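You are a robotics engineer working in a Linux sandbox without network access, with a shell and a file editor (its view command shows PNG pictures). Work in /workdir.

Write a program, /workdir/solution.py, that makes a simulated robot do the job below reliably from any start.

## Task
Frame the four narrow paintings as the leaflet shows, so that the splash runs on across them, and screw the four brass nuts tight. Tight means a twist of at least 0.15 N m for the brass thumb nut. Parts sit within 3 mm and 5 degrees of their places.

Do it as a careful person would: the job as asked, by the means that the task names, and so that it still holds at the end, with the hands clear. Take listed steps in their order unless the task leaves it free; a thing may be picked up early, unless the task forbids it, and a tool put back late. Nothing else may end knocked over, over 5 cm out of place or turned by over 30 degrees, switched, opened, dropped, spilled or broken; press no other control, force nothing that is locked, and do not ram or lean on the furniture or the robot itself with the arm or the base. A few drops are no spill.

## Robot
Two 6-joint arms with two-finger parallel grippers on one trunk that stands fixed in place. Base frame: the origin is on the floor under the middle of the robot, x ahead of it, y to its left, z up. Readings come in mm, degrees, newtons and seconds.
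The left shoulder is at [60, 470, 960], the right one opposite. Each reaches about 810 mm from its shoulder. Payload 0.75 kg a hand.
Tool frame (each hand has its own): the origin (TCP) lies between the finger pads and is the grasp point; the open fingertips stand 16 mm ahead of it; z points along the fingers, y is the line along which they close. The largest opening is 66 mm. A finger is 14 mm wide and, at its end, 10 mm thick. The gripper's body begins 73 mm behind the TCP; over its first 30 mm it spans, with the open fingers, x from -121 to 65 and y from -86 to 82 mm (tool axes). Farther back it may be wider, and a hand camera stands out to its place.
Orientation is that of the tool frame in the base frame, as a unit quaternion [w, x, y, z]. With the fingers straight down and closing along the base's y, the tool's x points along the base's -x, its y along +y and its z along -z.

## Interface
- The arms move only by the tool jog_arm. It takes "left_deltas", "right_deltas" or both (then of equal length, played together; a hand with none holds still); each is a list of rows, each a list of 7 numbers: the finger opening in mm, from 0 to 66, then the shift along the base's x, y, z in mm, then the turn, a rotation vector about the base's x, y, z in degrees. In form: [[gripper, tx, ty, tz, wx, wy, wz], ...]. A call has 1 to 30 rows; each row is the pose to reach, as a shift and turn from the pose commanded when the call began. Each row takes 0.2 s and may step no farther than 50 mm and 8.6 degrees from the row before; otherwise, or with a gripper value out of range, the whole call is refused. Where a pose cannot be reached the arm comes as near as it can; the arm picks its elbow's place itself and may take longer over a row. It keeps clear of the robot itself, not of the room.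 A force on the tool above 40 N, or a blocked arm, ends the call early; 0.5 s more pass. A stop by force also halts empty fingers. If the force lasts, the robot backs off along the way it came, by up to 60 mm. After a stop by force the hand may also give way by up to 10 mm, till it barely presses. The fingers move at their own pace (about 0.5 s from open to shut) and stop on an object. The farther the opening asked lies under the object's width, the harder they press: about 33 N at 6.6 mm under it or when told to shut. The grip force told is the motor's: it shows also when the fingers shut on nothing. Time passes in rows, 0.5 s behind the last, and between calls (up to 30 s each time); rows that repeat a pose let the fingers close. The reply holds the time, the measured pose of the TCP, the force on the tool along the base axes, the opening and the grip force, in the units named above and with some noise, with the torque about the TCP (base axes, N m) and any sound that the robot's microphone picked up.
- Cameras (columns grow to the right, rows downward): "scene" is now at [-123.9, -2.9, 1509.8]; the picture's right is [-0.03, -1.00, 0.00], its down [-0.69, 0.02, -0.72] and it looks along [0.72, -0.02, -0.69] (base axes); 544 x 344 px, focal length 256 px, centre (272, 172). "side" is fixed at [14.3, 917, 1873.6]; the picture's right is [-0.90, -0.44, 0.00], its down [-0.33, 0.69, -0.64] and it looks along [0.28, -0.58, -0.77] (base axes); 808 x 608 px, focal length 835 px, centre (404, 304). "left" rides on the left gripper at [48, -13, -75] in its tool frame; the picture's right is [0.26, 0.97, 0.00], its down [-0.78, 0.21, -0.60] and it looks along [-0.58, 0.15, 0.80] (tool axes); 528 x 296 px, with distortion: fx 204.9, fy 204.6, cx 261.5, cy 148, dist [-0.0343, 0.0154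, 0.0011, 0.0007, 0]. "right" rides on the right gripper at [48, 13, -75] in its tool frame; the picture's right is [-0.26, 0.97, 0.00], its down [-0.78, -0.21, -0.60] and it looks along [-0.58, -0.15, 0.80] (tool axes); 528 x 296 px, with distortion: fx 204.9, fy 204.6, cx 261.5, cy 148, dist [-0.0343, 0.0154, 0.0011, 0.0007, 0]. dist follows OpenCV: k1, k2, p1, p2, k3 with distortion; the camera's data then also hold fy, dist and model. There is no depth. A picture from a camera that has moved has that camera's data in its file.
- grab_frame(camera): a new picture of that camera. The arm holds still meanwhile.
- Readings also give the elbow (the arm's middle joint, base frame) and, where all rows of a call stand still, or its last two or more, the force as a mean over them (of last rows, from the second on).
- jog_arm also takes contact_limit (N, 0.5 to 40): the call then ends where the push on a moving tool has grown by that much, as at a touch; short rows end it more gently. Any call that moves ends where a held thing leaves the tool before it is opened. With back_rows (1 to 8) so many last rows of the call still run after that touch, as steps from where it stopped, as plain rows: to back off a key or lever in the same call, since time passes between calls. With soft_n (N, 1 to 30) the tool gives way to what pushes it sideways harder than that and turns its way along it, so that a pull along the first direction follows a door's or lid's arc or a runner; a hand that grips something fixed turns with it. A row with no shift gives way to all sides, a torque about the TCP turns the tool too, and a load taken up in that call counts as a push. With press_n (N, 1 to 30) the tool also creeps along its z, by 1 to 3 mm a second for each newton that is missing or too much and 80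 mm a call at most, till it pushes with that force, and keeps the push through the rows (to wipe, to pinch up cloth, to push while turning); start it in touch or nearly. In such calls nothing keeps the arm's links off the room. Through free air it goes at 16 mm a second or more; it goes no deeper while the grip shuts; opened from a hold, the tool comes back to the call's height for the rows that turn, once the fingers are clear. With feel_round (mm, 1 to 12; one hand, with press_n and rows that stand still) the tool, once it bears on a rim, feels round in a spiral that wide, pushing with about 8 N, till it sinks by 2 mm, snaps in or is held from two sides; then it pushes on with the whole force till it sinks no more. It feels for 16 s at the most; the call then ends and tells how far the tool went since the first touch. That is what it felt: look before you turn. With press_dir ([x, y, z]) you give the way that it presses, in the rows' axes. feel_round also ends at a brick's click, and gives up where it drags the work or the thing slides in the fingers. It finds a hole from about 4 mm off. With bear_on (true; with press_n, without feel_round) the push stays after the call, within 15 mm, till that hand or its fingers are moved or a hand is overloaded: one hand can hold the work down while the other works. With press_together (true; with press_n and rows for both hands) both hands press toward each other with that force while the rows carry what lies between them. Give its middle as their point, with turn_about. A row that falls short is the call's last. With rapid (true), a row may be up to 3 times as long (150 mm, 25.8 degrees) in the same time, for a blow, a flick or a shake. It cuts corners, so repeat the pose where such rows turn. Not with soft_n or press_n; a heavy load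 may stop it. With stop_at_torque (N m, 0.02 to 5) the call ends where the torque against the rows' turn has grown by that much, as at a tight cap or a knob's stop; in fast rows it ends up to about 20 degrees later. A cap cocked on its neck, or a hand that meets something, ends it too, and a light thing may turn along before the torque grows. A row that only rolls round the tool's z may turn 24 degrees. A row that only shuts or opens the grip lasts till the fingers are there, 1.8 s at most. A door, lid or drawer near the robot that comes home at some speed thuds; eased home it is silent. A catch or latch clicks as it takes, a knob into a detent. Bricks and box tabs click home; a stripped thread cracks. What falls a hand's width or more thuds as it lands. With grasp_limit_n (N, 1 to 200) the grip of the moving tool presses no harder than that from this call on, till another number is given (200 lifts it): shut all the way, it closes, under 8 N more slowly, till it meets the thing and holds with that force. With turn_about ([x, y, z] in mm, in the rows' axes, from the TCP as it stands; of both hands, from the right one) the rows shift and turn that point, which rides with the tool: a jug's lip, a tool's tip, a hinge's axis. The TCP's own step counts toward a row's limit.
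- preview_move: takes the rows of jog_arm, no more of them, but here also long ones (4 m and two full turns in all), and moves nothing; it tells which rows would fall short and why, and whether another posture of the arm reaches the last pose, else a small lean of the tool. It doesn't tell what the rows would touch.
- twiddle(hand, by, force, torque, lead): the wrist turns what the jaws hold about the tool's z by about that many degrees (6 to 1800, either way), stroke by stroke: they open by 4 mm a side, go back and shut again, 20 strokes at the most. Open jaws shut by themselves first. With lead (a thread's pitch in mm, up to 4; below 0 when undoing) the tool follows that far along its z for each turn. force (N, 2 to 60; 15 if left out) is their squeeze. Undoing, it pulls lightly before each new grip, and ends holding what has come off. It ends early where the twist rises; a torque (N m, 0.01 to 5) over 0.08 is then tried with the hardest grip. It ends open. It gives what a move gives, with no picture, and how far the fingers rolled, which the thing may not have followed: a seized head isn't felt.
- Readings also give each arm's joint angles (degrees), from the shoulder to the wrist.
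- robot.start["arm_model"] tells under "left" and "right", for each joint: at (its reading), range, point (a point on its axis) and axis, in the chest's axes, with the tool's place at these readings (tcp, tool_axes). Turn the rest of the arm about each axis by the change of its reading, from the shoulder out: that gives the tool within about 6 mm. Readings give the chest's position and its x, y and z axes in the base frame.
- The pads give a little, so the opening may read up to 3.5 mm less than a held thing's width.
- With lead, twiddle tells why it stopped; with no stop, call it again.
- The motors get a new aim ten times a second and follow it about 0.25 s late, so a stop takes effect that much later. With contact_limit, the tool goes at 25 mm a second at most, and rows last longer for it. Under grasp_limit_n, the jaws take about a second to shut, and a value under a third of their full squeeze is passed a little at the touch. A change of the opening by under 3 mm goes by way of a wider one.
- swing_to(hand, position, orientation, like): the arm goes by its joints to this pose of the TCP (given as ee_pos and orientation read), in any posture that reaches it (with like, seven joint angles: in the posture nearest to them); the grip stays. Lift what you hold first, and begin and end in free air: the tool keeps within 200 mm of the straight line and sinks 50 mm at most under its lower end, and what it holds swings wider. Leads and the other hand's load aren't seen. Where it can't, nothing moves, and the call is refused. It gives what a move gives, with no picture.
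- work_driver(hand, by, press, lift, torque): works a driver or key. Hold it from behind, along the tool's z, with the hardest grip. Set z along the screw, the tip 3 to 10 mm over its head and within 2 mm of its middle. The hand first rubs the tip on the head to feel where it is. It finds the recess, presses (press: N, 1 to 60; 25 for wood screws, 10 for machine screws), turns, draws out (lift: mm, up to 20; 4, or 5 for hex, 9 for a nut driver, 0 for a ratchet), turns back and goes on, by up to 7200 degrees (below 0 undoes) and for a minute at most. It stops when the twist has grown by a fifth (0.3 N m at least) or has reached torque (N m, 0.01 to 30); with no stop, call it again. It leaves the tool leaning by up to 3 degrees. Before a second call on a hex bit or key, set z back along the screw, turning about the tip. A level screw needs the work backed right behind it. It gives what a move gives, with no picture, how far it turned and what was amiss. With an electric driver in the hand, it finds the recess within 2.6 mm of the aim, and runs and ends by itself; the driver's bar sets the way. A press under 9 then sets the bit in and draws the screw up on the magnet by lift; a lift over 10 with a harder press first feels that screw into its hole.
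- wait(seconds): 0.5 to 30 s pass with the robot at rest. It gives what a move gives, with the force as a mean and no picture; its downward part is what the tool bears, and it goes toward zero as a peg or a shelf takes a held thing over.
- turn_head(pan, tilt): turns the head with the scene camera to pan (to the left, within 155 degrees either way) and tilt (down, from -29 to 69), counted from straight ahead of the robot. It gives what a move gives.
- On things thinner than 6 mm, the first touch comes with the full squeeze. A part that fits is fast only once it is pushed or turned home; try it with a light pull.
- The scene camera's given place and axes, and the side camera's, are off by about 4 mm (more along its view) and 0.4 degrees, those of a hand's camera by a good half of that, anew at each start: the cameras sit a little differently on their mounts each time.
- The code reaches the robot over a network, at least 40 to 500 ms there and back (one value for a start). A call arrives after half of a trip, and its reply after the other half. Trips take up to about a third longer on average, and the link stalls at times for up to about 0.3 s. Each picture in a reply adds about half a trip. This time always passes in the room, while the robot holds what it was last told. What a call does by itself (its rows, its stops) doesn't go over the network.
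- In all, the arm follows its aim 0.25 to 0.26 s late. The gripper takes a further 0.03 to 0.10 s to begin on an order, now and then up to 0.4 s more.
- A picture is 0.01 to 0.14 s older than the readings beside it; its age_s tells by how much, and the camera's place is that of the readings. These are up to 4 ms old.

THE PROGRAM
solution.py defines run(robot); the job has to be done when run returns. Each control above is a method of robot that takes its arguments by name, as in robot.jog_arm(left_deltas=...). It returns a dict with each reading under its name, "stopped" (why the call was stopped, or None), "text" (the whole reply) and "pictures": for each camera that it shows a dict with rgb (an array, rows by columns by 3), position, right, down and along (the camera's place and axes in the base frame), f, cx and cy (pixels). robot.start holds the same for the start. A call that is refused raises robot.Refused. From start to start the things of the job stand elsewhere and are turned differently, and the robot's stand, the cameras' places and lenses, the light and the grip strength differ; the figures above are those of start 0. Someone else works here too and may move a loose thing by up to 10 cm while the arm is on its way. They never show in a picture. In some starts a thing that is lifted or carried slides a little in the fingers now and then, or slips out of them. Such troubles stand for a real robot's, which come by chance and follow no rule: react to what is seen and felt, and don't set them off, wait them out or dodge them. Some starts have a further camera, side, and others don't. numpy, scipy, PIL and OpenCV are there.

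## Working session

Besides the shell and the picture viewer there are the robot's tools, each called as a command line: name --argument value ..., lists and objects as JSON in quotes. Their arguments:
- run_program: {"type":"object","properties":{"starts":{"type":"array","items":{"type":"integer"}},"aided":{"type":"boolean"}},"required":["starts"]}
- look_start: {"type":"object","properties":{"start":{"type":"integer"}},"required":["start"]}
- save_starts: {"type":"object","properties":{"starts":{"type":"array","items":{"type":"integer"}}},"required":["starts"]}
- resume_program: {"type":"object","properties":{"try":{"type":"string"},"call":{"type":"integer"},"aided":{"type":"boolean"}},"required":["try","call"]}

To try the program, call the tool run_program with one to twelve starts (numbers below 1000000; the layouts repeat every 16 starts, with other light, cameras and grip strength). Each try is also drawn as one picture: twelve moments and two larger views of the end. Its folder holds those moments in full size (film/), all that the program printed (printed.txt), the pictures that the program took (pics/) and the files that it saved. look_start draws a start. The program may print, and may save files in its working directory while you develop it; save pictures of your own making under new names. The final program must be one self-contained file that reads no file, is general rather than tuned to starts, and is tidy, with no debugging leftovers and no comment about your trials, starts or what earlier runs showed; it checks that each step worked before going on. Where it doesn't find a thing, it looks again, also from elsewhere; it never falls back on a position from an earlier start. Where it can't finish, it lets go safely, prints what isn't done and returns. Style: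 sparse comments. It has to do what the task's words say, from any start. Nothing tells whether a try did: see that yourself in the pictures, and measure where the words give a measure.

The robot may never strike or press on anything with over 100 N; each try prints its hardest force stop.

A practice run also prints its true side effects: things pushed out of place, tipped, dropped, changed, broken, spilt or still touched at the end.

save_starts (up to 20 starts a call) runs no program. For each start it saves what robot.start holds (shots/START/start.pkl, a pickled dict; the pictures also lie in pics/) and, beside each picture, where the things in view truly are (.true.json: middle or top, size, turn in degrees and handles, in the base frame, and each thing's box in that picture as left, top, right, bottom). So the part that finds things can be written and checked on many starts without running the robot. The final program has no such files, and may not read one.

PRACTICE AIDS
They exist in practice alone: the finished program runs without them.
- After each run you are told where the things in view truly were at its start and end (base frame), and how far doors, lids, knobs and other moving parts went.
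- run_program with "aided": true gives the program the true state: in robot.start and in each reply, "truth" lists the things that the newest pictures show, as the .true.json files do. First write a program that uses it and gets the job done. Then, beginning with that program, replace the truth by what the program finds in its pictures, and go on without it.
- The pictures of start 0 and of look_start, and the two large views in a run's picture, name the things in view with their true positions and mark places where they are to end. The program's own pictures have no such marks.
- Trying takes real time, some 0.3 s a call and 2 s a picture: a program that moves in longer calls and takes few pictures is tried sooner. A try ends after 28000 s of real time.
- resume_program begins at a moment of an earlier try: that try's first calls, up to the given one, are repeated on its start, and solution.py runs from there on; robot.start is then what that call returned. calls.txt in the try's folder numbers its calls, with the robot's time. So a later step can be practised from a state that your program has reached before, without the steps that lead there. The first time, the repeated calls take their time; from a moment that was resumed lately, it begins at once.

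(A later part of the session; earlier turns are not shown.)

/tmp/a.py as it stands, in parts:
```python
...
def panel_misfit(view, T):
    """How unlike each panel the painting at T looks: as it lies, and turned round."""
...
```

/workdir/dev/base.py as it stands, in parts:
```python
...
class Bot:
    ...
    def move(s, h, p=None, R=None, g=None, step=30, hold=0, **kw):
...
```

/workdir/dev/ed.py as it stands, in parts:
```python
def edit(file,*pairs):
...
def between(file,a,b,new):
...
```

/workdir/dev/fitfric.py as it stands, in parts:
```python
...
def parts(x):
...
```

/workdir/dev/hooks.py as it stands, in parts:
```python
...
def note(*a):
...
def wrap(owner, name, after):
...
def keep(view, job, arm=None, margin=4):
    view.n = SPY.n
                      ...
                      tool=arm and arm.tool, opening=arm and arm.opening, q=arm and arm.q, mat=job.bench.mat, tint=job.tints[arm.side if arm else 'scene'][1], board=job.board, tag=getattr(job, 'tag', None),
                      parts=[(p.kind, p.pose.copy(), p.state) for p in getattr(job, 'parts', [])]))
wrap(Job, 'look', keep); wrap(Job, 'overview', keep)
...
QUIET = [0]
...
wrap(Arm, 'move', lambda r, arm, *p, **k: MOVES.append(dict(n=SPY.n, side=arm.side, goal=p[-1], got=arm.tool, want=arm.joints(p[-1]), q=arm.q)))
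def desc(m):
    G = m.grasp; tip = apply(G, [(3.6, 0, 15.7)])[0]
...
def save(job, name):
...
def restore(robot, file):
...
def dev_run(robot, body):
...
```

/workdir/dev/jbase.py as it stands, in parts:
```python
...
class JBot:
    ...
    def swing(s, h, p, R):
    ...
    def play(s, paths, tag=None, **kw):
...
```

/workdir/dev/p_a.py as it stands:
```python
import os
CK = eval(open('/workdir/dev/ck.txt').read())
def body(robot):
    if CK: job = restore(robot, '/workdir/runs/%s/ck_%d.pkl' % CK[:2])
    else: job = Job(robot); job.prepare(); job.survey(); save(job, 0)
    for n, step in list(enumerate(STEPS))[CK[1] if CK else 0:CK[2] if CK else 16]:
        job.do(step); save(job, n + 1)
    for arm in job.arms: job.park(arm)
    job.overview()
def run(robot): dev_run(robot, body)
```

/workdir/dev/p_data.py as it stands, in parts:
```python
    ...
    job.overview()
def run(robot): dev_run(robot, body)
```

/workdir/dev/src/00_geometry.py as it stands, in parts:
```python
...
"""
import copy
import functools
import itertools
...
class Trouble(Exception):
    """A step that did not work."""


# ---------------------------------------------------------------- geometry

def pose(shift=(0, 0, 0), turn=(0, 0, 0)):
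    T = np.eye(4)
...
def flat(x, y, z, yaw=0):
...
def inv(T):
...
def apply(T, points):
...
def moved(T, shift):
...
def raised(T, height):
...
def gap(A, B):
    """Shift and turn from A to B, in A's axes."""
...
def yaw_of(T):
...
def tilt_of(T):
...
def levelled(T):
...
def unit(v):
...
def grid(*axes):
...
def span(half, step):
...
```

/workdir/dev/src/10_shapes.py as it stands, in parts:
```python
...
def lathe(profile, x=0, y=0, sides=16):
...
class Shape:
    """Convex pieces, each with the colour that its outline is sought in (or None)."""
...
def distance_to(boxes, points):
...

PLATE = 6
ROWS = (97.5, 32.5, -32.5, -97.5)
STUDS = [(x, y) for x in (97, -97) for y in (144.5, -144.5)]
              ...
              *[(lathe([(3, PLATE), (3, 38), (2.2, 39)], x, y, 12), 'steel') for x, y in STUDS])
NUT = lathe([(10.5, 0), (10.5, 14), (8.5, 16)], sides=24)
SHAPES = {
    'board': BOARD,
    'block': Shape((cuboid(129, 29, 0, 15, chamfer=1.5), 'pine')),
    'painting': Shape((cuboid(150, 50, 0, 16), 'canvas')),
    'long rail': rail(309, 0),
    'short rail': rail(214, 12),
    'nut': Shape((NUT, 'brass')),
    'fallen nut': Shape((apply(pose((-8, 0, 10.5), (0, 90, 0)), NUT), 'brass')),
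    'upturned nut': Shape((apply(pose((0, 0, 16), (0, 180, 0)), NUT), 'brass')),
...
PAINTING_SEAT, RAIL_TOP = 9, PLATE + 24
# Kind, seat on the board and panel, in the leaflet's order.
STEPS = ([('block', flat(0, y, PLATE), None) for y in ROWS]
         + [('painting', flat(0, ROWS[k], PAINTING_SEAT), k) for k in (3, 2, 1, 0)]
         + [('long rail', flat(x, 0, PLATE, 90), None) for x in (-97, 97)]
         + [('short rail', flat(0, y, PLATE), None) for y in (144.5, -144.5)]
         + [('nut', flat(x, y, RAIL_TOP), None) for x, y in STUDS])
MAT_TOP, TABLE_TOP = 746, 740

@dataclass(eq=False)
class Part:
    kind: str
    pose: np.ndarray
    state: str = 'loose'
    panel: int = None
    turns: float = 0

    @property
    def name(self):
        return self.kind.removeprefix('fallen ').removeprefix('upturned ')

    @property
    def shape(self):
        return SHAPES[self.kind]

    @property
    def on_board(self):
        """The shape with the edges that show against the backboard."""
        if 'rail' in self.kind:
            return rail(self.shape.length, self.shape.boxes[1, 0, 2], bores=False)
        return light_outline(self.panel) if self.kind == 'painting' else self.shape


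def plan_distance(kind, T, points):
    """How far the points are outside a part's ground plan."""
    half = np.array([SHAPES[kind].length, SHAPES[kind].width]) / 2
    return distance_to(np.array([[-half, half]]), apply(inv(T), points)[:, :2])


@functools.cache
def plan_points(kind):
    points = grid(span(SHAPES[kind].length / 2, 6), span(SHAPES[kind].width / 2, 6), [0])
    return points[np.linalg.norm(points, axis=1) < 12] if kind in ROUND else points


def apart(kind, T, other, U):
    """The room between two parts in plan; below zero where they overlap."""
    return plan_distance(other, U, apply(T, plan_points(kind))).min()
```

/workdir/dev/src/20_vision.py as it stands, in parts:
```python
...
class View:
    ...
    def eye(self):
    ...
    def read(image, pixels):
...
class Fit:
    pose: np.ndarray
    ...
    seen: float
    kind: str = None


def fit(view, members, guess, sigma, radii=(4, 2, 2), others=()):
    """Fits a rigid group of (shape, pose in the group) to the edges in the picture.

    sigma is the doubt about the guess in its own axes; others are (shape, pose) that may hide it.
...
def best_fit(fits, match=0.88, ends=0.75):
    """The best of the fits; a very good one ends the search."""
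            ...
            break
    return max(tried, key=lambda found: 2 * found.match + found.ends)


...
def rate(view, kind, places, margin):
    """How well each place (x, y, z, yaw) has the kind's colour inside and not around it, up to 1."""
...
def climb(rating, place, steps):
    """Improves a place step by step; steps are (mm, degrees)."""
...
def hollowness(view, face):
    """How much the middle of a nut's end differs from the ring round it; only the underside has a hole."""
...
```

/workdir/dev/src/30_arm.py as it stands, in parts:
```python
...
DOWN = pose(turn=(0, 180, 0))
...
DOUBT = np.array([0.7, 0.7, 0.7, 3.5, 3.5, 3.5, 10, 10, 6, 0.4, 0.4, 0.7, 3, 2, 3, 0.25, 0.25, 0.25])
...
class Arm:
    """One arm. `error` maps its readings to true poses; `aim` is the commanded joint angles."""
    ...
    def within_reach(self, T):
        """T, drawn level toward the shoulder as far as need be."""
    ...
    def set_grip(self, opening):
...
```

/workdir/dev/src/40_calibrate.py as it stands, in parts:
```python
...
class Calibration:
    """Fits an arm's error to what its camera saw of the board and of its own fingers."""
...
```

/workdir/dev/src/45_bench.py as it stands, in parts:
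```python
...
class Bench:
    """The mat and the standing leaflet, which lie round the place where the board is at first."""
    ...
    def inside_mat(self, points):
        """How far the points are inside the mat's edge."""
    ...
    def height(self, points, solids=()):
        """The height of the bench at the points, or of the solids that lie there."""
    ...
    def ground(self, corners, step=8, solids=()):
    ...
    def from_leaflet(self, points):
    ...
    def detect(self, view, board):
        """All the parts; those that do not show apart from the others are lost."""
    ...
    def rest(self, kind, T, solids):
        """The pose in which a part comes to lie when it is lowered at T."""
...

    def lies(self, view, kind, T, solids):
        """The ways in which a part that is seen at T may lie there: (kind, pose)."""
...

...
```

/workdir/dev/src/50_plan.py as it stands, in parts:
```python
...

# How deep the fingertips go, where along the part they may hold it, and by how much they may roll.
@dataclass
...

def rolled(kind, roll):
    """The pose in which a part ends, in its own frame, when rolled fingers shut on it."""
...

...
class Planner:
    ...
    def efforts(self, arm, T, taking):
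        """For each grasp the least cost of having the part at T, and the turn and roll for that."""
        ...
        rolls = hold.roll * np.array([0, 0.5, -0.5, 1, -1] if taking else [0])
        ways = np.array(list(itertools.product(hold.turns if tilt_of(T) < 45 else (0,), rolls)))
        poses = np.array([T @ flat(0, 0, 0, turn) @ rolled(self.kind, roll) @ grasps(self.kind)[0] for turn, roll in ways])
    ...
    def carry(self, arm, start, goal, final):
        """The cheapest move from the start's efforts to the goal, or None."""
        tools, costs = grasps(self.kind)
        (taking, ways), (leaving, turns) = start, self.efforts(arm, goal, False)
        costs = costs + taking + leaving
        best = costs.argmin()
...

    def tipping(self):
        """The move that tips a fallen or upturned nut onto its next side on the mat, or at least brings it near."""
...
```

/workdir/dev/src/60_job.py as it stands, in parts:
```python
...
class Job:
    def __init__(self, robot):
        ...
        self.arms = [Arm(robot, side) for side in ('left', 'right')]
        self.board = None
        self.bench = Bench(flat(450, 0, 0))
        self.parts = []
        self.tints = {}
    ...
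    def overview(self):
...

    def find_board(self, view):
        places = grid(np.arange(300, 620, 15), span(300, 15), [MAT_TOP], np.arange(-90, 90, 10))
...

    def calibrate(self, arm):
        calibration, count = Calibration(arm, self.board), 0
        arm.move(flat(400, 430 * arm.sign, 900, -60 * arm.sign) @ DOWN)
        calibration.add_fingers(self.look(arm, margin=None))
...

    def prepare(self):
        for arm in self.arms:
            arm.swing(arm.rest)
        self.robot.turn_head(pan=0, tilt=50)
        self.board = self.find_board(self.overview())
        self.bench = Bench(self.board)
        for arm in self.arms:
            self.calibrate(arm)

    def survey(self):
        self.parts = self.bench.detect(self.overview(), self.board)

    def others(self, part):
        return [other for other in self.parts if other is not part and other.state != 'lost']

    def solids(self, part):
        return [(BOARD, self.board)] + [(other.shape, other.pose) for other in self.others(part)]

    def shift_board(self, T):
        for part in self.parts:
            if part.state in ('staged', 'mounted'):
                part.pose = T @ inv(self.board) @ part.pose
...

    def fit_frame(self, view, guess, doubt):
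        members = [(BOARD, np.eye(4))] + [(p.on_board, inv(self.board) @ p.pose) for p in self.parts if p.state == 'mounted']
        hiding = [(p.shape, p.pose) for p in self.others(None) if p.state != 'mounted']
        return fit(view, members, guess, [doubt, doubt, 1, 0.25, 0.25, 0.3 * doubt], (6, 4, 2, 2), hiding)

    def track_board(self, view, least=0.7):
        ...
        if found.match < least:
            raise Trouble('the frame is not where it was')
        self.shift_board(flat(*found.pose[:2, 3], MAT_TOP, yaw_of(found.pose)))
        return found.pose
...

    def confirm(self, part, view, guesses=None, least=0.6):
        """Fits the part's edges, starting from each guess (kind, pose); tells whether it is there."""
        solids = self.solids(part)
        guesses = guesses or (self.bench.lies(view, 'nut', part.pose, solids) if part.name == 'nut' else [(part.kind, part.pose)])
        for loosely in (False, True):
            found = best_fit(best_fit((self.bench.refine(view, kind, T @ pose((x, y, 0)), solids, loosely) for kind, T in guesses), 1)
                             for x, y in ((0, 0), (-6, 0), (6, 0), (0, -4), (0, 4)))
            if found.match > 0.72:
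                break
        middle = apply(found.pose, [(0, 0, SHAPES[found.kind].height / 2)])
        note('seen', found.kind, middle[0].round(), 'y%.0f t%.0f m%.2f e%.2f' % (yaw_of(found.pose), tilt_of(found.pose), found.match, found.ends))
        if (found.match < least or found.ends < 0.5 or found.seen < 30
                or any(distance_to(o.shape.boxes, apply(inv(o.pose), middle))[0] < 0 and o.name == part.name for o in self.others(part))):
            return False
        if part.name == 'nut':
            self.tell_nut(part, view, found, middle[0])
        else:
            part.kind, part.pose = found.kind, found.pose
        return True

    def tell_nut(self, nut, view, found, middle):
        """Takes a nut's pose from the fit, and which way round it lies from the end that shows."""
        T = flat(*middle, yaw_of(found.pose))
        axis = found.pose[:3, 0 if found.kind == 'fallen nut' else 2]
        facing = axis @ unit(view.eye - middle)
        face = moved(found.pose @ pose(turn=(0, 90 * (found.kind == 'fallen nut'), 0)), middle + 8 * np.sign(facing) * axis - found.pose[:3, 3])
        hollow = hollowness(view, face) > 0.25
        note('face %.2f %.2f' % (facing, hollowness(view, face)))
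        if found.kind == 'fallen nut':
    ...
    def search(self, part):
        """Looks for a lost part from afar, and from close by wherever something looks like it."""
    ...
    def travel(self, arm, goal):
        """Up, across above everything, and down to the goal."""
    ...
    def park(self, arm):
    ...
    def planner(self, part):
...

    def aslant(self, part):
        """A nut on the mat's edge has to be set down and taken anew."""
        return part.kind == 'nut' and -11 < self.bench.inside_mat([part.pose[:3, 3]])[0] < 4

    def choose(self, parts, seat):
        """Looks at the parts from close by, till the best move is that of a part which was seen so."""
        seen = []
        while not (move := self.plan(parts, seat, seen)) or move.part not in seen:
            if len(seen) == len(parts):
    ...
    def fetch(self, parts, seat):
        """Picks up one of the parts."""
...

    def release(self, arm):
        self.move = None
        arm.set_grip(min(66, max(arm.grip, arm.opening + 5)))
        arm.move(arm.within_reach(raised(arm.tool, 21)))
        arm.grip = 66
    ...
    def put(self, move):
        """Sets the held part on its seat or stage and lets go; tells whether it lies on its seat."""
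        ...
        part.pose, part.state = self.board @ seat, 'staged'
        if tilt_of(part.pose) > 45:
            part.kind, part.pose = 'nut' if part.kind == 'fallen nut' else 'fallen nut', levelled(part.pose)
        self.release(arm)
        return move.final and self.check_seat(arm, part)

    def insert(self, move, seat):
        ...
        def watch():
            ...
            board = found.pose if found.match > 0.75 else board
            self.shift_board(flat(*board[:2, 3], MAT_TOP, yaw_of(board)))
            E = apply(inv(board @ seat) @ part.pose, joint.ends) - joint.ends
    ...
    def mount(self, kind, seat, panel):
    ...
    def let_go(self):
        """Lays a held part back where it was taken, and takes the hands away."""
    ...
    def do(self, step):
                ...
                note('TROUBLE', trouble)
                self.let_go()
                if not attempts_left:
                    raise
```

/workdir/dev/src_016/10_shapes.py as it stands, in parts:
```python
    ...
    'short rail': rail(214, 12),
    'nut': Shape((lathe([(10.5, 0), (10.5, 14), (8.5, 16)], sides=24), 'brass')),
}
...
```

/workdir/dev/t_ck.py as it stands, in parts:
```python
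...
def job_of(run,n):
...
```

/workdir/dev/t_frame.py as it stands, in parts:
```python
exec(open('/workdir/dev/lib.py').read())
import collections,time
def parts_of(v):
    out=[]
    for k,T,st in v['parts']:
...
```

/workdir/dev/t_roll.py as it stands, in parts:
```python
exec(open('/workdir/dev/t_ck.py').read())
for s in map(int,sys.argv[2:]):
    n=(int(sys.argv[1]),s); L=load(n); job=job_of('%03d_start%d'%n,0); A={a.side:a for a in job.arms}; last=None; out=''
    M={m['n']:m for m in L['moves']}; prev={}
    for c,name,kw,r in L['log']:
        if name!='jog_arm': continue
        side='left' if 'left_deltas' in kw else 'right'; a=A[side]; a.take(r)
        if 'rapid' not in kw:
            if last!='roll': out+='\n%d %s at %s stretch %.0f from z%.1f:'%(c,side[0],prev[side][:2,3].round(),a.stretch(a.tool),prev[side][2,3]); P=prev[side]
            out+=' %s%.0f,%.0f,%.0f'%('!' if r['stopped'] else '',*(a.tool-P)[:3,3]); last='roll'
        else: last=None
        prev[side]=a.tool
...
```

```bash
cd /workdir
python - <<'E'
exec(open('dev/ed.py').read())
# ---- shapes
between('src/10_shapes.py',"    'fallen nut': Shape(","\n# Kind, seat","""}
for name, turn in (('nut', (0, 90, 0)), ('long rail', (90, 0, 0)), ('short rail', (90, 0, 0))):
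    SHAPES['fallen ' + name] = tipped(SHAPES[name], turn)
    SHAPES['upturned ' + name] = tipped(SHAPES['fallen ' + name], turn)
ROUND = ('nut', 'upturned nut')
PAINTING_SEAT, RAIL_TOP = 9, PLATE + 24""")
edit('src/10_shapes.py',("PLATE = 6\n",'''def tipped(shape, turn):
    """The shape as it lies after a quarter turn."""
    corners = apply(pose(turn=turn), shape.corners)
    T = pose(-np.r_[(corners.min(0) + corners.max(0))[:2] / 2, corners[:, 2].min()], turn)
    return Shape(*[(apply(T, piece), colour) for piece, colour in zip(shape.pieces, shape.colours) if colour != 'bore'])


PLATE = 6
'''),("NUT = lathe([(10.5, 0), (10.5, 14), (8.5, 16)], sides=24)\n",""),("Shape((NUT, 'brass'))","Shape((lathe([(10.5, 0), (10.5, 14), (8.5, 16)], sides=24), 'brass'))"))
# ---- bench
between('src/45_bench.py',"    def lies(self",None,'''    def lies(self, view, name, T, solids):
        """The ways in which a part that is seen at T may lie there: (kind, pose)."""
        ray = view.eye - apply(T, (0, 0, SHAPES[name].height))
        at = lambda z: moved(T, (z - T[2, 3]) * ray / ray[2])
        heights = self.height(apply(T, plan_points(name)), solids)
        if name == 'nut':
            poses = [at(z) for z in np.unique(np.percentile(heights, (10, 50, 90), method='nearest').round())]
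            forms = [('fallen ', yaw) for yaw in range(0, 180, 30)]
        else:
            resting, level = self.rest(name, at(self.rest(name, T, solids)[2, 3]), solids), at(np.median(heights))
            half = gap(resting, level) / 2
            poses = [resting, level, resting @ pose(half[:3], half[3:])] if abs(half).max() > 0.2 else [level]
            forms = [('fallen ', 0), ('fallen ', 180), ('upturned ', 0)] * ('rail' in name)
        return [(form + name, U @ flat(0, 0, 0, yaw)) for form, yaw in [('', 0)] + forms for U in poses]

    def refine(self, view, kind, T, others, loosely):
        """Fits a loose part's pose; at the mat's edge or on other parts it may lie aslant."""
        inside = self.inside_mat(apply(T, plan_points(kind)))
        level = tilt_of(T) < 0.4 and (inside.min() > 4 or inside.max() < -4)
        lean = 0.3 if level and not loosely else 1
        tilts = np.minimum(lean ** 3 * 350 / np.array([SHAPES[kind].width, SHAPES[kind].length]), 8) + 0.2
        turns = (0.01, tilts[1], 20) if kind == 'fallen nut' else (*tilts, 0.01 if kind in ROUND else 3)
        found = fit(view, [(SHAPES[kind], np.eye(4))], T, [4, 4, 3.5 * lean, *turns], (6, 4, 2, 2), others)
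        found.kind = kind
        return found

    def best_lie(self, view, guesses, others):
        """The best fit from any of the guesses (kind, pose)."""
        for loosely in (False, True):
            found = best_fit(best_fit((self.refine(view, kind, T @ pose((x, y, 0)), others, loosely) for kind, T in guesses), 1)
                             for x, y in ((0, 0), (-6, 0), (6, 0), (0, -4), (0, 4)))
            if found.match > 0.72:
                break
        return found


''')
edit('src/20_vision.py',("    kind: str = None\n","    kind: str = None\n\n    @property\n    def merit(self):\n        return (2 * self.match + self.ends) / 3\n"),
("key=lambda found: 2 * found.match + found.ends","key=lambda found: found.merit"))
# ---- planner
between('src/50_plan.py',"# How deep the fingertips","def rolled(",'''@dataclass
class Hold:
    """How a part may be held."""
    depth: float  # how deep the fingertips go
    offsets: tuple  # where along the part, the best place first
    spares: tuple  # places that only serve to set it down elsewhere
    roll: float  # by how much the fingers may be rolled against it
    turns: tuple  # turns of the part that leave it the same


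HOLDS = {
    'block': Hold(11, (27, 0, -15), (50,), 12, (0, 180)),
    'painting': Hold(12, (37, 15, -10), (58,), 10, (0,)),
    'long rail': Hold(12, (114,), (80, 45, 10), 15, (0, 180)),
    'short rail': Hold(12, (68,), (40, 10), 15, (0, 180)),
    'nut': Hold(13, (0,), (), 12, range(0, 360, 15)),
    'fallen long rail': Hold(10, (10, 45, 80, 114), (), 10, (0,)),
    'fallen short rail': Hold(10, (10, 40, 68), (), 10, (0,)),
    'fallen nut': Hold(17, (0,), (), 24, (0,)),
    'upturned long rail': Hold(12, (10, 45, 80, 114), (), 15, (0, 180)),
    'upturned short rail': Hold(12, (10, 40, 68), (), 15, (0, 180)),
    'upturned nut': Hold(13, (0,), (), 12, range(0, 360, 15)),
}
PITCHES = (0, 10, 20, 28, 35, 42, -10, -20, -28)


@functools.cache
def grasps(kind):
    """Poses of the tool in the part's frame, their costs, and which of them are spare ones."""
    hold, rows = HOLDS[kind], []
    for yaw, offset, pitch in itertools.product((0, 180)[:1 + (len(hold.turns) == 1)], hold.offsets + hold.spares, PITCHES):
        tip = SHAPES[kind].height - hold.depth + 5 * abs(np.sin(np.radians(pitch)))
        middle = 0 if kind == 'nut' and not pitch else 3.6
        tool = flat(0, 0, tip, yaw) @ DOWN @ pose((offset, 0, 0), (0, -pitch, 0)) @ pose((-middle, 0, -15.7))
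        rows.append((tool, abs(offset - hold.offsets[0]) / 30, offset in hold.spares))
    return tuple(map(np.array, zip(*rows)))


''')
edit('src/50_plan.py',("tools, costs = grasps(self.kind)","tools, costs, spare = grasps(self.kind)"),
("costs = costs + taking + leaving","costs = np.where(spare & final, np.inf, costs + taking + leaving)"),
("hold.turns if tilt_of(T) < 45 else (0,)","hold.turns if tilt_of(T) < 40 else (0,)"))
between('src/50_plan.py',"    def tipping(self",None,'''    def is_free(self, T):
        """Whether the part has flat ground at T, with room to tip over."""
        points = apply(T, plan_points(self.kind))
        inside = self.bench.inside_mat(points)
        return ((inside.min() > 30 or inside.max() < -30) and self.bench.from_leaflet(points).min() > 40
                and all(distance_to(shape.boxes, apply(inv(X), points)).min() > 35 for shape, X in self.solids))

    def tipping(self):
        """The move that tips a fallen or upturned part onto its next side, or at least brings it near."""
        tips = {(0, -70, 0): 0, (0, -58, 0): 12} if self.part.name == 'nut' else {(-47, 0, 0): 0}
        middle, moves = pose((0, 0, SHAPES[self.kind].height / 2)), []
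        places = self.bench.ground(self.bench.mat + [[40, -130], [-40, 130]], 25)
        for arm in self.arms:
            start = self.efforts(arm, self.part.pose, True)
            handy = sorted(places, key=lambda place: np.linalg.norm(place[:2] - (400, 330 * arm.sign)))[:150]
            free = filter(self.is_free, (flat(*place, yaw) for place in handy for yaw in range(0, 360, 30)))
            for T in itertools.islice(free, 30 * np.isfinite(start[0]).any()):
                for turn, cost in {**tips, (0, 0, 0): 40}.items():
                    goal = T @ middle @ pose(turn=turn) @ inv(middle)
                    goal = raised(goal, T[2, 3] - apply(goal, SHAPES[self.kind].corners)[:, 2].min())
                    if move := self.carry(arm, start, goal, False):
                        move.cost += cost
                        moves.append(move)
        return min(moves, key=lambda move: move.cost, default=None)


''')
# ---- job
between('src/60_job.py',"    def find_board(self","    def calibrate(self",'''    def find_frame(self, view):
        """Finds the board, with all that is mounted on it, anywhere in the head's picture."""
        if any('rail' in part.kind and part.state == 'mounted' for part in self.parts):
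            view.colours['dark'] = np.maximum(view.colours['dark'], view.colours['rail'])
        places = grid(np.arange(300, 620, 15), span(300, 15), [MAT_TOP], np.arange(-90, 90, 10))
        best = places[rate(view, 'board', places, 18).argmax()]
        place, score = climb(functools.partial(rate, view, 'board', margin=7), best, [(6, 4), (3, 2), (1.5, 1)])
        found = best_fit(self.fit_frame(view, flat(*place) @ pose((x, 0, 0)), 5, (2, 2)) for x in (0, -7, -14, 7))
        note('frame', place.round(), '%.2f' % score, found.pose[:3, 3].round(), 'm%.2f' % found.match)
        if score < 0.4 or found.match < 0.4:
            raise Trouble('the backboard was not found')
        self.shift_board(found.pose)

''')
edit('src/60_job.py',("        self.board = None\n        self.bench = Bench(flat(450, 0, 0))\n","        self.board = flat(450, 0, MAT_TOP)\n        self.bench = Bench(self.board)\n"),
("        calibration, count = Calibration(arm, self.board), 0\n","        calibration, count, arm.error = Calibration(arm, self.board), 0, np.zeros(len(DOUBT))\n"),
("""    def shift_board(self, T):
""","""    def shift_board(self, T):
        T = flat(*T[:2, 3], MAT_TOP, yaw_of(T))
"""),("self.shift_board(flat(*found.pose[:2, 3], MAT_TOP, yaw_of(found.pose)))","self.shift_board(found.pose)"),
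("self.shift_board(flat(*board[:2, 3], MAT_TOP, yaw_of(board)))","self.shift_board(board)"),
("def fit_frame(self, view, guess, doubt):","def fit_frame(self, view, guess, doubt, radii=(6, 4, 2, 2)):"),
("[doubt, doubt, 1, 0.25, 0.25, 0.3 * doubt], (6, 4, 2, 2), hiding)","[doubt, doubt, 1, 0.25, 0.25, 0.3 * doubt], radii, hiding)"),
("raise Trouble('the frame is not where it was')","raise FrameMoved('the frame is not where it was')"))
edit('src/00_geometry.py',('''    """A step that did not work."""
''','''    """A step that did not work."""


class FrameMoved(Trouble):
    """The board does not show where it was last seen."""
'''))
between('src/60_job.py',"    def prepare(self","    def others(self",'''    def prepare(self):
        """Finds the board, calibrates both arms against it and finds the parts."""
        for arm in self.arms:
            arm.swing(arm.rest)
        for pan, tilt in ((0, 50), (12, 46), (-12, 54), (0, 42)):
            self.robot.turn_head(pan=pan, tilt=tilt)
            try:
                self.find_frame(self.overview())
                self.bench = Bench(self.board)
                for arm in self.arms:
                    self.calibrate(arm)
                return self.survey()
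            except Trouble as trouble:
                note('TROUBLE', trouble)
                reason = trouble
        raise reason

    def survey(self):
        self.parts = self.bench.detect(self.overview(), self.board)

''')
between('src/60_job.py',"    def confirm(self","    def tell_nut(self",'''    def confirm(self, part, view, guesses=None, least=0.6):
        """Fits the part's edges, starting from each guess (kind, pose); tells whether it is there."""
        solids, nut = self.solids(part), part.name == 'nut'
        guesses = guesses or (self.bench.lies(view, 'nut', levelled(part.pose), solids) if nut else [(part.kind, part.pose)])
        found = self.bench.best_lie(view, [guess for guess in guesses if guess[0] == guesses[0][0]], solids)
        rivals = [guess for guess in guesses if guess[0] != found.kind]
        hollow = hollowness(view, found.pose @ pose((0, 0, 16))) if nut else 0
        note('first', found.kind, 'm%.2f e%.2f h%.2f' % (found.match, found.ends, hollow))
        if rivals and (found.match < least or hollow > 0.2 if nut else found.merit < 0.9):
            rival = self.bench.best_lie(view, rivals, solids)
            note('rival', rival.kind, 'm%.2f e%.2f' % (rival.match, rival.ends))
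            found = rival if rival.merit > found.merit + (0 if nut else 0.05) else found
        middle = apply(found.pose, [(0, 0, SHAPES[found.kind].height / 2)])
        note('seen', found.kind, middle[0].round(), 'y%.0f t%.0f m%.2f e%.2f' % (yaw_of(found.pose), tilt_of(found.pose), found.match, found.ends))
        known = any(distance_to(other.shape.boxes, apply(inv(other.pose), middle))[0] < 0
                    for other in self.others(part) if other.name == part.name)
        if found.match < least or found.ends < 0.5 or found.seen < 30 or known:
            return False
        if part.panel is not None and panel_misfit(view, found.pose).argmin() != 2 * part.panel:
            note('wrong panel', panel_misfit(view, found.pose).ravel().round(1))
            return False
        if nut:
            self.tell_nut(part, view, found, middle[0])
        else:
            part.kind, part.pose = found.kind, found.pose
        return True

''')
between('src/60_job.py',"    def aslant(self","    def choose(self",'''    def aslant(self, part):
        """A nut that lies on an edge has to be set down and taken anew."""
        if part.kind != 'nut':
            return False
        rim, core = (self.bench.height(apply(part.pose, lathe([(radius, 0)])), self.solids(part)) for radius in (11, 4))
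        return rim.max() > core.min() + 2

''')
edit('src/60_job.py',("""        if tilt_of(part.pose) > 45:
            part.kind, part.pose = 'nut' if part.kind == 'fallen nut' else 'fallen nut', levelled(part.pose)
        self.release(arm)
""","""        if tilt_of(part.pose) > 40:
            toward = unit(part.pose[:3, 2] * (1, 1, 0))
            part.kind = part.name if 'fallen' in part.kind else 'fallen ' + part.name
            part.pose = moved(levelled(part.pose), 18 * toward)
            part.pose[2, 3] = self.bench.height(part.pose[None, :3, 3])[0]
            self.release(arm, 32 * toward * (part.name != 'nut'))
        else:
            self.release(arm)
"""),("""    def release(self, arm):
        self.move = None
        arm.set_grip(min(66, max(arm.grip, arm.opening + 5)))
""","""    def release(self, arm, aside=(0, 0, 0)):
        \"\"\"Opens the fingers a little and lifts them; going aside first, they push a tipped part over.\"\"\"
        self.move = None
        arm.set_grip(min(66, max(arm.grip, arm.opening + 5)))
        if np.any(aside):
            arm.move(raised(moved(arm.tool, aside), 2), step=6)
"""),
("""                self.let_go()
                if not attempts_left:
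                    raise
""","""                self.let_go()
                if not attempts_left:
                    raise
                if isinstance(trouble, FrameMoved):
                    self.find_frame(self.overview())
"""))
open('dev/src/70_run.py','w').write('''

def run(robot):
    job, left = Job(robot), list(STEPS)
    try:
        job.prepare()
        while left:
            job.do(left[0])
            left.pop(0)
        print('The paintings are framed and the four nuts are tight.')
    except (Trouble, robot.Refused) as trouble:
        kinds = collections.Counter(kind for kind, _, _ in left)
        print(f'Stopped: {trouble}. Not done:', ', '.join(f'{count} x {kind}' for kind, count in kinds.items()))
    job.withdraw()
''')
edit('src/00_geometry.py',("import copy\n","import collections\nimport copy\n"))
E
sed -n '/    def let_go/,$p' dev/src/60_job.py; cat dev/build.sh
```

```text
    def let_go(self):
        """Lays a held part back where it was taken, and takes the hands away."""
        move = self.move
        if move and move.arm.opening > move.part.shape.width - 5:
            state, T = move.origin
            self.travel(move.arm, raised(T, 5) @ move.grasp)
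            move.arm.move(raised(T, -2) @ move.grasp, step=8)
            move.part.pose, move.part.state = T, state
        elif move:
            move.part.state = 'lost'
        for arm in self.arms:
            if np.linalg.norm((arm.tool - arm.rest)[:3, 3]) > 30:
                self.release(arm)
                self.park(arm)
                arm.swing(arm.rest)

    def do(self, step):
        for attempts_left in reversed(range(6)):
            try:
                return self.mount(*step)
            except (Trouble, self.robot.Refused) as trouble:
                note('TROUBLE', trouble)
                self.let_go()
                if not attempts_left:
                    raise
                if isinstance(trouble, FrameMoved):
                    self.find_frame(self.overview())
#!/bin/bash
# build.sh            -> final program;  build.sh X.py -> dev build with hooks and dev/X.py
cd /workdir
if [ -z "$1" ]; then cat dev/src/*.py > solution.py; else cat dev/src/*.py dev/hooks.py dev/$1 > solution.py; fi
python -m py_compile solution.py && wc -l solution.py
```

```bash
cd /workdir; python - <<'E'
exec(open('dev/ed.py').read())
between('src/60_job.py',"    def let_go(self",None,'''    def let_go(self, lay_back):
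        move = self.move
        if move and lay_back and move.arm.opening > move.part.shape.width - 5:
            state, T = move.origin
            self.travel(move.arm, raised(T, 5) @ move.grasp)
            move.arm.move(raised(T, -2) @ move.grasp, step=8)
            move.part.pose, move.part.state = T, state
        elif move:
            move.part.pose, move.part.state = move.arm.tool @ inv(move.grasp), 'lost'
        for arm in self.arms:
            if np.linalg.norm((arm.tool - arm.rest)[:3, 3]) > 30:
                self.release(arm)
                self.park(arm)
                arm.swing(arm.rest)

    def withdraw(self):
        """Lays a held part back where it was taken, and takes the hands away."""
        for attempt in range(5):
            try:
                return self.let_go(lay_back=attempt < 3)
            except (Trouble, self.robot.Refused) as trouble:
                note('TROUBLE in withdraw', trouble)
                continue

    def do(self, step):
        trouble = None
        for _ in range(7):
            try:
                if isinstance(trouble, FrameMoved):
                    self.find_frame(self.overview())
                return self.mount(*step)
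            except (Trouble, self.robot.Refused) as error:
                note('TROUBLE', error)
                trouble = error
                self.withdraw()
        raise trouble
''')
edit('src/50_plan.py',("        tips = {(0, -70, 0): 0, (0, -58, 0): 12} if self.part.name == 'nut' else {(-47, 0, 0): 0}\n",""),
("in {**tips, (0, 0, 0): 40}.items():","in (*TIPS[self.part.name], ((0, 0, 0), 40)):"),
("PITCHES = (","# How a part is tilted to let it tip over, and the cost of that.\nTIPS = {'nut': [((0, -70, 0), 0), ((0, -58, 0), 12)], 'long rail': [((-47, 0, 0), 0)], 'short rail': [((-47, 0, 0), 0)]}\nPITCHES = ("))
edit('p_a.py',("job.prepare(); job.survey(); ","job.prepare(); "))
edit('hooks.py',("parts=[(p.kind, p.pose.copy(), p.state) for p in","parts=[(p.kind, p.pose.copy(), p.state, p.panel) for p in"),
("def desc(m):","""def true_of(part):
    T = SPY.truth; T = T['things'] if isinstance(T, dict) else T or []
    word = {'nut': 'nut', 'long rail': 'long', 'short rail': 'short', 'block': 'mounting', 'painting': 'painting'}[part.name]
    T = sorted((t for t in T if word in t['name']), key=lambda t: np.linalg.norm(np.array(t['centre']) - part.pose[:3, 3]))[:1]
    return ' '.join('%s y%d t%d' % (np.array(t['centre']).astype(int), t['yaw'], t['tilt']) for t in T)
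wrap(Job, 'confirm', lambda r, job, part, *a, **k: note('  ->', r, part.kind, 'y%d' % yaw_of(part.pose), 'true', true_of(part)))
def desc(m):"""))
open('dev/p_n.py','w').write('''
def body(robot):
    job = Job(robot); job.prepare(); save(job, 0)
    rng = np.random.default_rng(int(job.board[0, 3] * 1000))
    normal = job.plan
    for n, name in enumerate(['nut', 'short rail', 'nut', 'long rail', 'nut']):
        seat = next(s for k, s, _ in STEPS if k == name)
        parts = [p for p in job.parts if p.name == name and p.state == 'loose']
        if not parts: continue
        part = max(parts, key=lambda p: p.pose[1, 3]) if n == 0 else parts[rng.integers(len(parts))]
        note('TRIAL', name)
        try:
            keep = TIPS[name]
            for k in range(1 + (rng.random() < 0.4)):
                TIPS[name] = [(tuple(-v for v in t), c) for t, c in keep]
                job.plan = lambda parts, seat, seen=(): job.planner(parts[0]).tipping()
                try: job.fetch([part], seat); note('forced', desc(job.move)); job.put(job.move)
                finally: TIPS[name] = keep; job.plan = normal
            part.state = 'lost'; job.search(part)
            for _ in range(4):
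                if job.choose([part], seat).part.kind == name: note('UPRIGHT', true_of(part)); break
                job.fetch([part], seat); job.put(job.move)
        except Trouble as t:
            note('TROUBLE', t); job.withdraw()
        save(job, n + 1)
    job.withdraw(); job.overview()
def run(robot): dev_run(robot, body)
''')
open('dev/t_tip.py','w').write('''exec(open('/workdir/dev/t_ck.py').read())
import time
for s in (33,59,48):
    job=job_of('021_start%d'%s,0)
    for p in job.parts:
        if p.name in ('nut','long rail','short rail') and p.pose[1,3]>0 or p.name=='long rail':
            out=[]
            for form in ('fallen ','upturned '):
                p.kind=form+p.name; t0=time.time(); m=job.planner(p).tipping(); out.append((desc(m)+' t%d'%tilt_of(m.goal) if m else 'NONE')+' %.0fs'%(time.time()-t0))
            p.kind=p.name; print(s,p.name,p.pose[:2,3].round(),out)
''')
E
timeout 500 python -u dev/t_tip.py
```

```text
33 long rail [557.   4.] ['NONE 1s', 'NONE 1s']
33 long rail [606.   4.] ['NONE 1s', 'NONE 1s']
33 nut [346. 421.] ['L>(434,388,753,-90) p28 o0 r0 c6 t70 1s', 'L>(463,404,755,59) p28 o0 r0 c7 t70 1s']
33 nut [371. 474.] ['L>(539,389,753,-59) p28 o0 r0 c6 t70 1s', 'L>(538,404,755,59) p28 o0 r0 c6 t70 1s']
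33 nut [422. 475.] ['L>(539,389,753,-59) p28 o0 r0 c6 t70 1s', 'L>(538,404,755,59) p28 o0 r0 c6 t70 1s']
33 nut [628. 420.] ['L>(534,398,746,0) p10 o0 r0 c41 t0 1s', 'L>(538,404,755,59) p28 o0 r0 c7 t70 1s']
59 long rail [554.  96.] ['R>(352,-466,748,-30) p28 o114 r-10 c19 t47 1s', 'R>(351,-467,747,-30) p28 o114 r-15 c18 t47 1s']
59 long rail [606.  96.] ['NONE 0s', 'NONE 0s']
59 nut [333. 574.] ['NONE 0s', 'NONE 0s']
59 nut [597. 517.] ['NONE 0s', 'NONE 0s']
59 nut [476. 581.] ['NONE 0s', 'NONE 0s']
48 long rail [549.  49.] ['NONE 1s', 'NONE 1s']
48 long rail [599.  48.] ['NONE 1s', 'NONE 1s']
48 nut [317. 425.] ['L>(584,322,753,29) p28 o0 r0 c6 t70 1s', 'L>(582,296,755,29) p28 o0 r0 c6 t70 1s']
48 nut [385. 484.] ['L>(584,297,753,29) p28 o0 r0 c6 t70 1s', 'L>(583,267,755,0) p28 o0 r0 c6 t70 1s']
48 nut [538. 534.] ['L>(585,292,752,0) p20 o0 r0 c17 t58 1s', 'L>(583,267,755,0) p28 o0 r0 c6 t70 1s']
48 nut [604. 482.] ['L>(501,442,746,0) p0 o0 r0 c40 t0 1s', 'L>(583,267,755,0) p28 o0 r0 c7 t70 1s']
```

```bash
cd /workdir; cat > dev/t_tip.py <<'E'
exec(open('/workdir/dev/t_ck.py').read())
import time
for s in (35,59,48,40):
  for ck in (8,12):
    job=job_of('021_start%d'%s,ck)
    for p in job.parts:
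        if p.state=='loose' and (p.name=='nut')==(ck==12):
            out=[]
            for form in ('fallen ','upturned '):
                p.kind=form+p.name; t0=time.time(); P=job.planner(p); m=P.tipping(); out.append((desc(m)+' t%d'%tilt_of(m.goal) if m else 'NONE %s'%[np.isfinite(P.efforts(a,p.pose,True)[0]).sum() for a in job.arms])+' %.0fs'%(time.time()-t0))
            p.kind=p.name; print(s,p.name,p.pose[:2,3].round(),*out)
E
timeout 500 python -u dev/t_tip.py | sed 's/np.int64//g'
```

```text
35 short rail [ 353. -486.] R>(470,-348,754,0) p0 o10 r0 c6 t47 1s R>(470,-350,753,0) p0 o10 r0 c6 t47 1s
35 short rail [ 413. -423.] R>(423,-347,754,29) p0 o10 r0 c6 t47 1s R>(424,-349,753,29) p0 o10 r0 c6 t47 1s
35 long rail [586. -61.] L>(448,214,754,150) p35 o114 r-10 c21 t47 1s L>(440,200,753,-30) p28 o114 r15 c19 t47 1s
35 long rail [538. -61.] L>(448,239,754,150) p28 o114 r-5 c14 t47 2s L>(440,225,753,-30) p28 o114 r0 c14 t47 1s
35 nut [297. 432.] L>(425,342,753,59) p28 o0 r0 c6 t70 0s L>(423,340,755,59) p28 o0 r0 c7 t70 1s
35 nut [537. 347.] L>(424,341,752,59) p20 o0 r0 c18 t58 0s L>(423,340,755,59) p28 o0 r0 c7 t70 1s
35 nut [528. 433.] L>(425,342,753,59) p28 o0 r0 c11 t70 0s L>(423,340,755,59) p28 o0 r0 c7 t70 1s
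35 nut [612. 334.] L>(395,333,746,-30) p10 o0 r0 c41 t0 0s L>(423,340,755,59) p28 o0 r0 c7 t70 1s
59 short rail [ 430. -367.] R>(481,-402,748,180) p0 o10 r0 c6 t47 1s R>(481,-418,747,0) p0 o10 r0 c6 t47 1s
59 short rail [ 426. -271.] R>(434,-241,754,29) p0 o10 r0 c6 t47 1s R>(435,-242,753,29) p0 o10 r0 c6 t47 1s
59 long rail [554.  95.] L>(459,396,754,150) p10 o80 r0 c9 t47 1s L>(451,382,753,-30) p20 o45 r0 c8 t47 1s
59 long rail [606.  95.] L>(459,396,754,150) p10 o114 r-5 c14 t47 1s L>(451,357,753,-30) p20 o80 r7 c12 t47 1s
59 nut [333. 574.] L>(406,305,753,-90) p28 o0 r0 c6 t70 0s L>(406,307,755,-90) p28 o0 r0 c7 t70 1s
59 nut [597. 517.] L>(406,315,746,-30) p0 o0 r0 c40 t0 0s L>(406,307,755,-90) p28 o0 r0 c7 t70 1s
59 nut [476. 581.] L>(406,305,753,-90) p28 o0 r0 c6 t70 0s L>(406,307,755,-90) p28 o0 r0 c7 t70 1s
48 short rail [ 421. -366.] R>(451,-264,754,0) p0 o10 r0 c6 t47 1s R>(430,-215,753,29) p0 o10 r0 c5 t47 1s
48 short rail [ 422. -315.] R>(454,-263,754,29) p0 o10 r0 c6 t47 1s R>(455,-265,753,29) p0 o10 r0 c6 t47 1s
48 long rail [549.  49.] L>(454,336,754,29) p20 o80 r0 c11 t47 1s L>(455,334,753,29) p20 o10 r-15 c13 t47 1s
48 long rail [599.  48.] L>(447,348,754,-149) p28 o114 r-10 c16 t47 1s R>(426,-491,747,0) p20 o114 r-15 c19 t47 1s
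48 nut [320. 429.] L>(401,307,753,-90) p28 o0 r0 c6 t70 0s L>(401,309,755,-90) p28 o0 r0 c7 t70 1s
48 nut [385. 484.] L>(401,307,753,-90) p28 o0 r0 c6 t70 0s L>(401,309,755,-90) p28 o0 r0 c7 t70 1s
48 nut [538. 534.] L>(401,308,752,-90) p20 o0 r0 c17 t58 0s L>(401,309,755,-90) p28 o0 r0 c7 t70 1s
48 nut [604. 482.] L>(401,317,746,-30) p0 o0 r0 c40 t0 0s L>(401,309,755,-90) p28 o0 r0 c7 t70 1s
40 short rail [ 426. -519.] R>(408,-393,754,29) p0 o10 r0 c6 t47 1s R>(459,-369,753,29) p0 o10 r0 c5 t47 1s
40 short rail [ 584. -374.] R>(458,-368,754,29) p0 o10 r0 c6 t47 1s R>(434,-369,753,29) p0 o10 r0 c6 t47 1s
40 long rail [ 551. -107.] L>(480,470,748,180) p28 o114 r-10 c20 t47 1s L>(475,455,747,-30) p28 o114 r15 c19 t47 1s
40 long rail [ 601. -106.] NONE [(0), (23)] 1s NONE [(0), (28)] 1s
40 nut [299. 380.] L>(405,278,753,-90) p28 o0 r0 c6 t70 0s L>(405,280,755,-90) p28 o0 r0 c7 t70 1s
40 nut [518. 269.] L>(405,279,752,-90) p20 o0 r0 c18 t58 0s L>(405,280,755,-90) p28 o0 r0 c7 t70 1s
40 nut [341. 391.] L>(405,278,753,-90) p28 o0 r0 c6 t70 1s L>(405,280,755,-90) p28 o0 r0 c7 t70 1s
40 nut [563.  92.] L>(430,288,746,150) p28 o0 r0 c43 t0 0s L>(405,280,755,-90) p28 o0 r0 c7 t70 1s
```

```bash
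cd /workdir; cat > dev/p_t.py <<'E'
# the whole job, with parts tipped over on purpose and with drops
CK = eval(open('/workdir/dev/ck.txt').read())
DROP_P, FORCE_TIPS = 0.15, True
ARMED = [False]
old_jog, old_hover = Arm.jog, Job.hover
def jog(arm, rows, aim, **k):
    if ARMED[0] and len(rows) > 4:
        ARMED[0] = False
        n = RNG.integers(2, len(rows) - 1); wide = min(66, arm.opening + 9)
        old_jog(arm, rows[:n] + [(wide, *r[1:]) for r in rows[n:n + 1] * 2], aim, **k)
        arm.aim = arm.q - arm.play(arm.q)[0]; note('DROP at', arm.tool[:3, 3].round())
        arm.move(arm.within_reach(raised(arm.tool, 15))); arm.set_grip(0)
        raise Trouble('forced drop')
    return old_jog(arm, rows, aim, **k)
def hover(job, move, *a):
    ARMED[0] = RNG.random() < DROP_P and not QUIET[0]
    try: return old_hover(job, move, *a)
    finally: ARMED[0] = False
Arm.jog, Job.hover = jog, hover
def force_tip(job, name, times):
    parts = [p for p in job.parts if p.kind == name and p.state == 'loose']
    if not parts: return
    part = parts[RNG.integers(len(parts))]; seat = next(s for k, s, _ in STEPS if k == name)
    keep, normal = TIPS[name], job.plan; note('TRIAL', name, times); QUIET[0] = 1
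    try:
        TIPS[name] = [(tuple(-v for v in t), c) for t, c in keep]
        job.plan = lambda parts, seat, seen=(): job.planner(parts[0]).tipping()
        for k in range(times):
            job.fetch([part], seat); note('forced', desc(job.move)); job.put(job.move)
    except Trouble as t: note('TROUBLE forced', t); job.withdraw()
    finally: TIPS[name] = keep; job.plan = normal; QUIET[0] = 0
    part.state, part.kind = 'lost', name
def body(robot):
    global RNG
    if CK: job = restore(robot, '/workdir/runs/%s/ck_%d.pkl' % CK[:2])
    else: job = Job(robot); job.prepare(); save(job, 0)
    RNG = np.random.default_rng(int(job.board[0, 3] * 1000))
    for n, step in list(enumerate(STEPS))[CK[1] if CK else 0:CK[2] if CK else 16]:
        if FORCE_TIPS and n in (9, 10, 12, 14): force_tip(job, step[0], 1 + (RNG.random() < 0.35))
        job.do(step); save(job, n + 1)
    job.withdraw(); job.overview()
def run(robot): dev_run(robot, body)
E
dev/ck.sh p_t.py; cat dev/n.sh dev/s.sh
```

```text
#!/bin/bash
# n.sh run [pattern to drop]
grep -v "^ *File\|~~\|^    \|${2:-xxxx}" /workdir/runs/$1/notes.txt | sed 's/  */ /g; s/\[ /[/g; s/ \]/]/g' | cut -c1-150
#!/bin/bash
# s.sh run [width] : one line per move
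/workdir/dev/n.sh $1 " fit \|spread\|CHECK\|cal \|free j6" | awk '/ plan /{if(p==0){printf "\n%s", substr($0,1,52)}; p=1; next}{p=0; $1="";$2=""; printf " |%s", $0}' | sed 's/  */ /g; s/plan //; s/-0\.\( \|\]\)/0\1/g; s/\.\( \|\]\)/\1/g; s/| \([dw]\) | >/|\1/g; s/| >/|/g; s/ m\(0\.9[0-9]\|1\.00\)//g; s/-0\.0/0/g; s/\.0\b//g' | cut -c1-${2:-330}; echo
```

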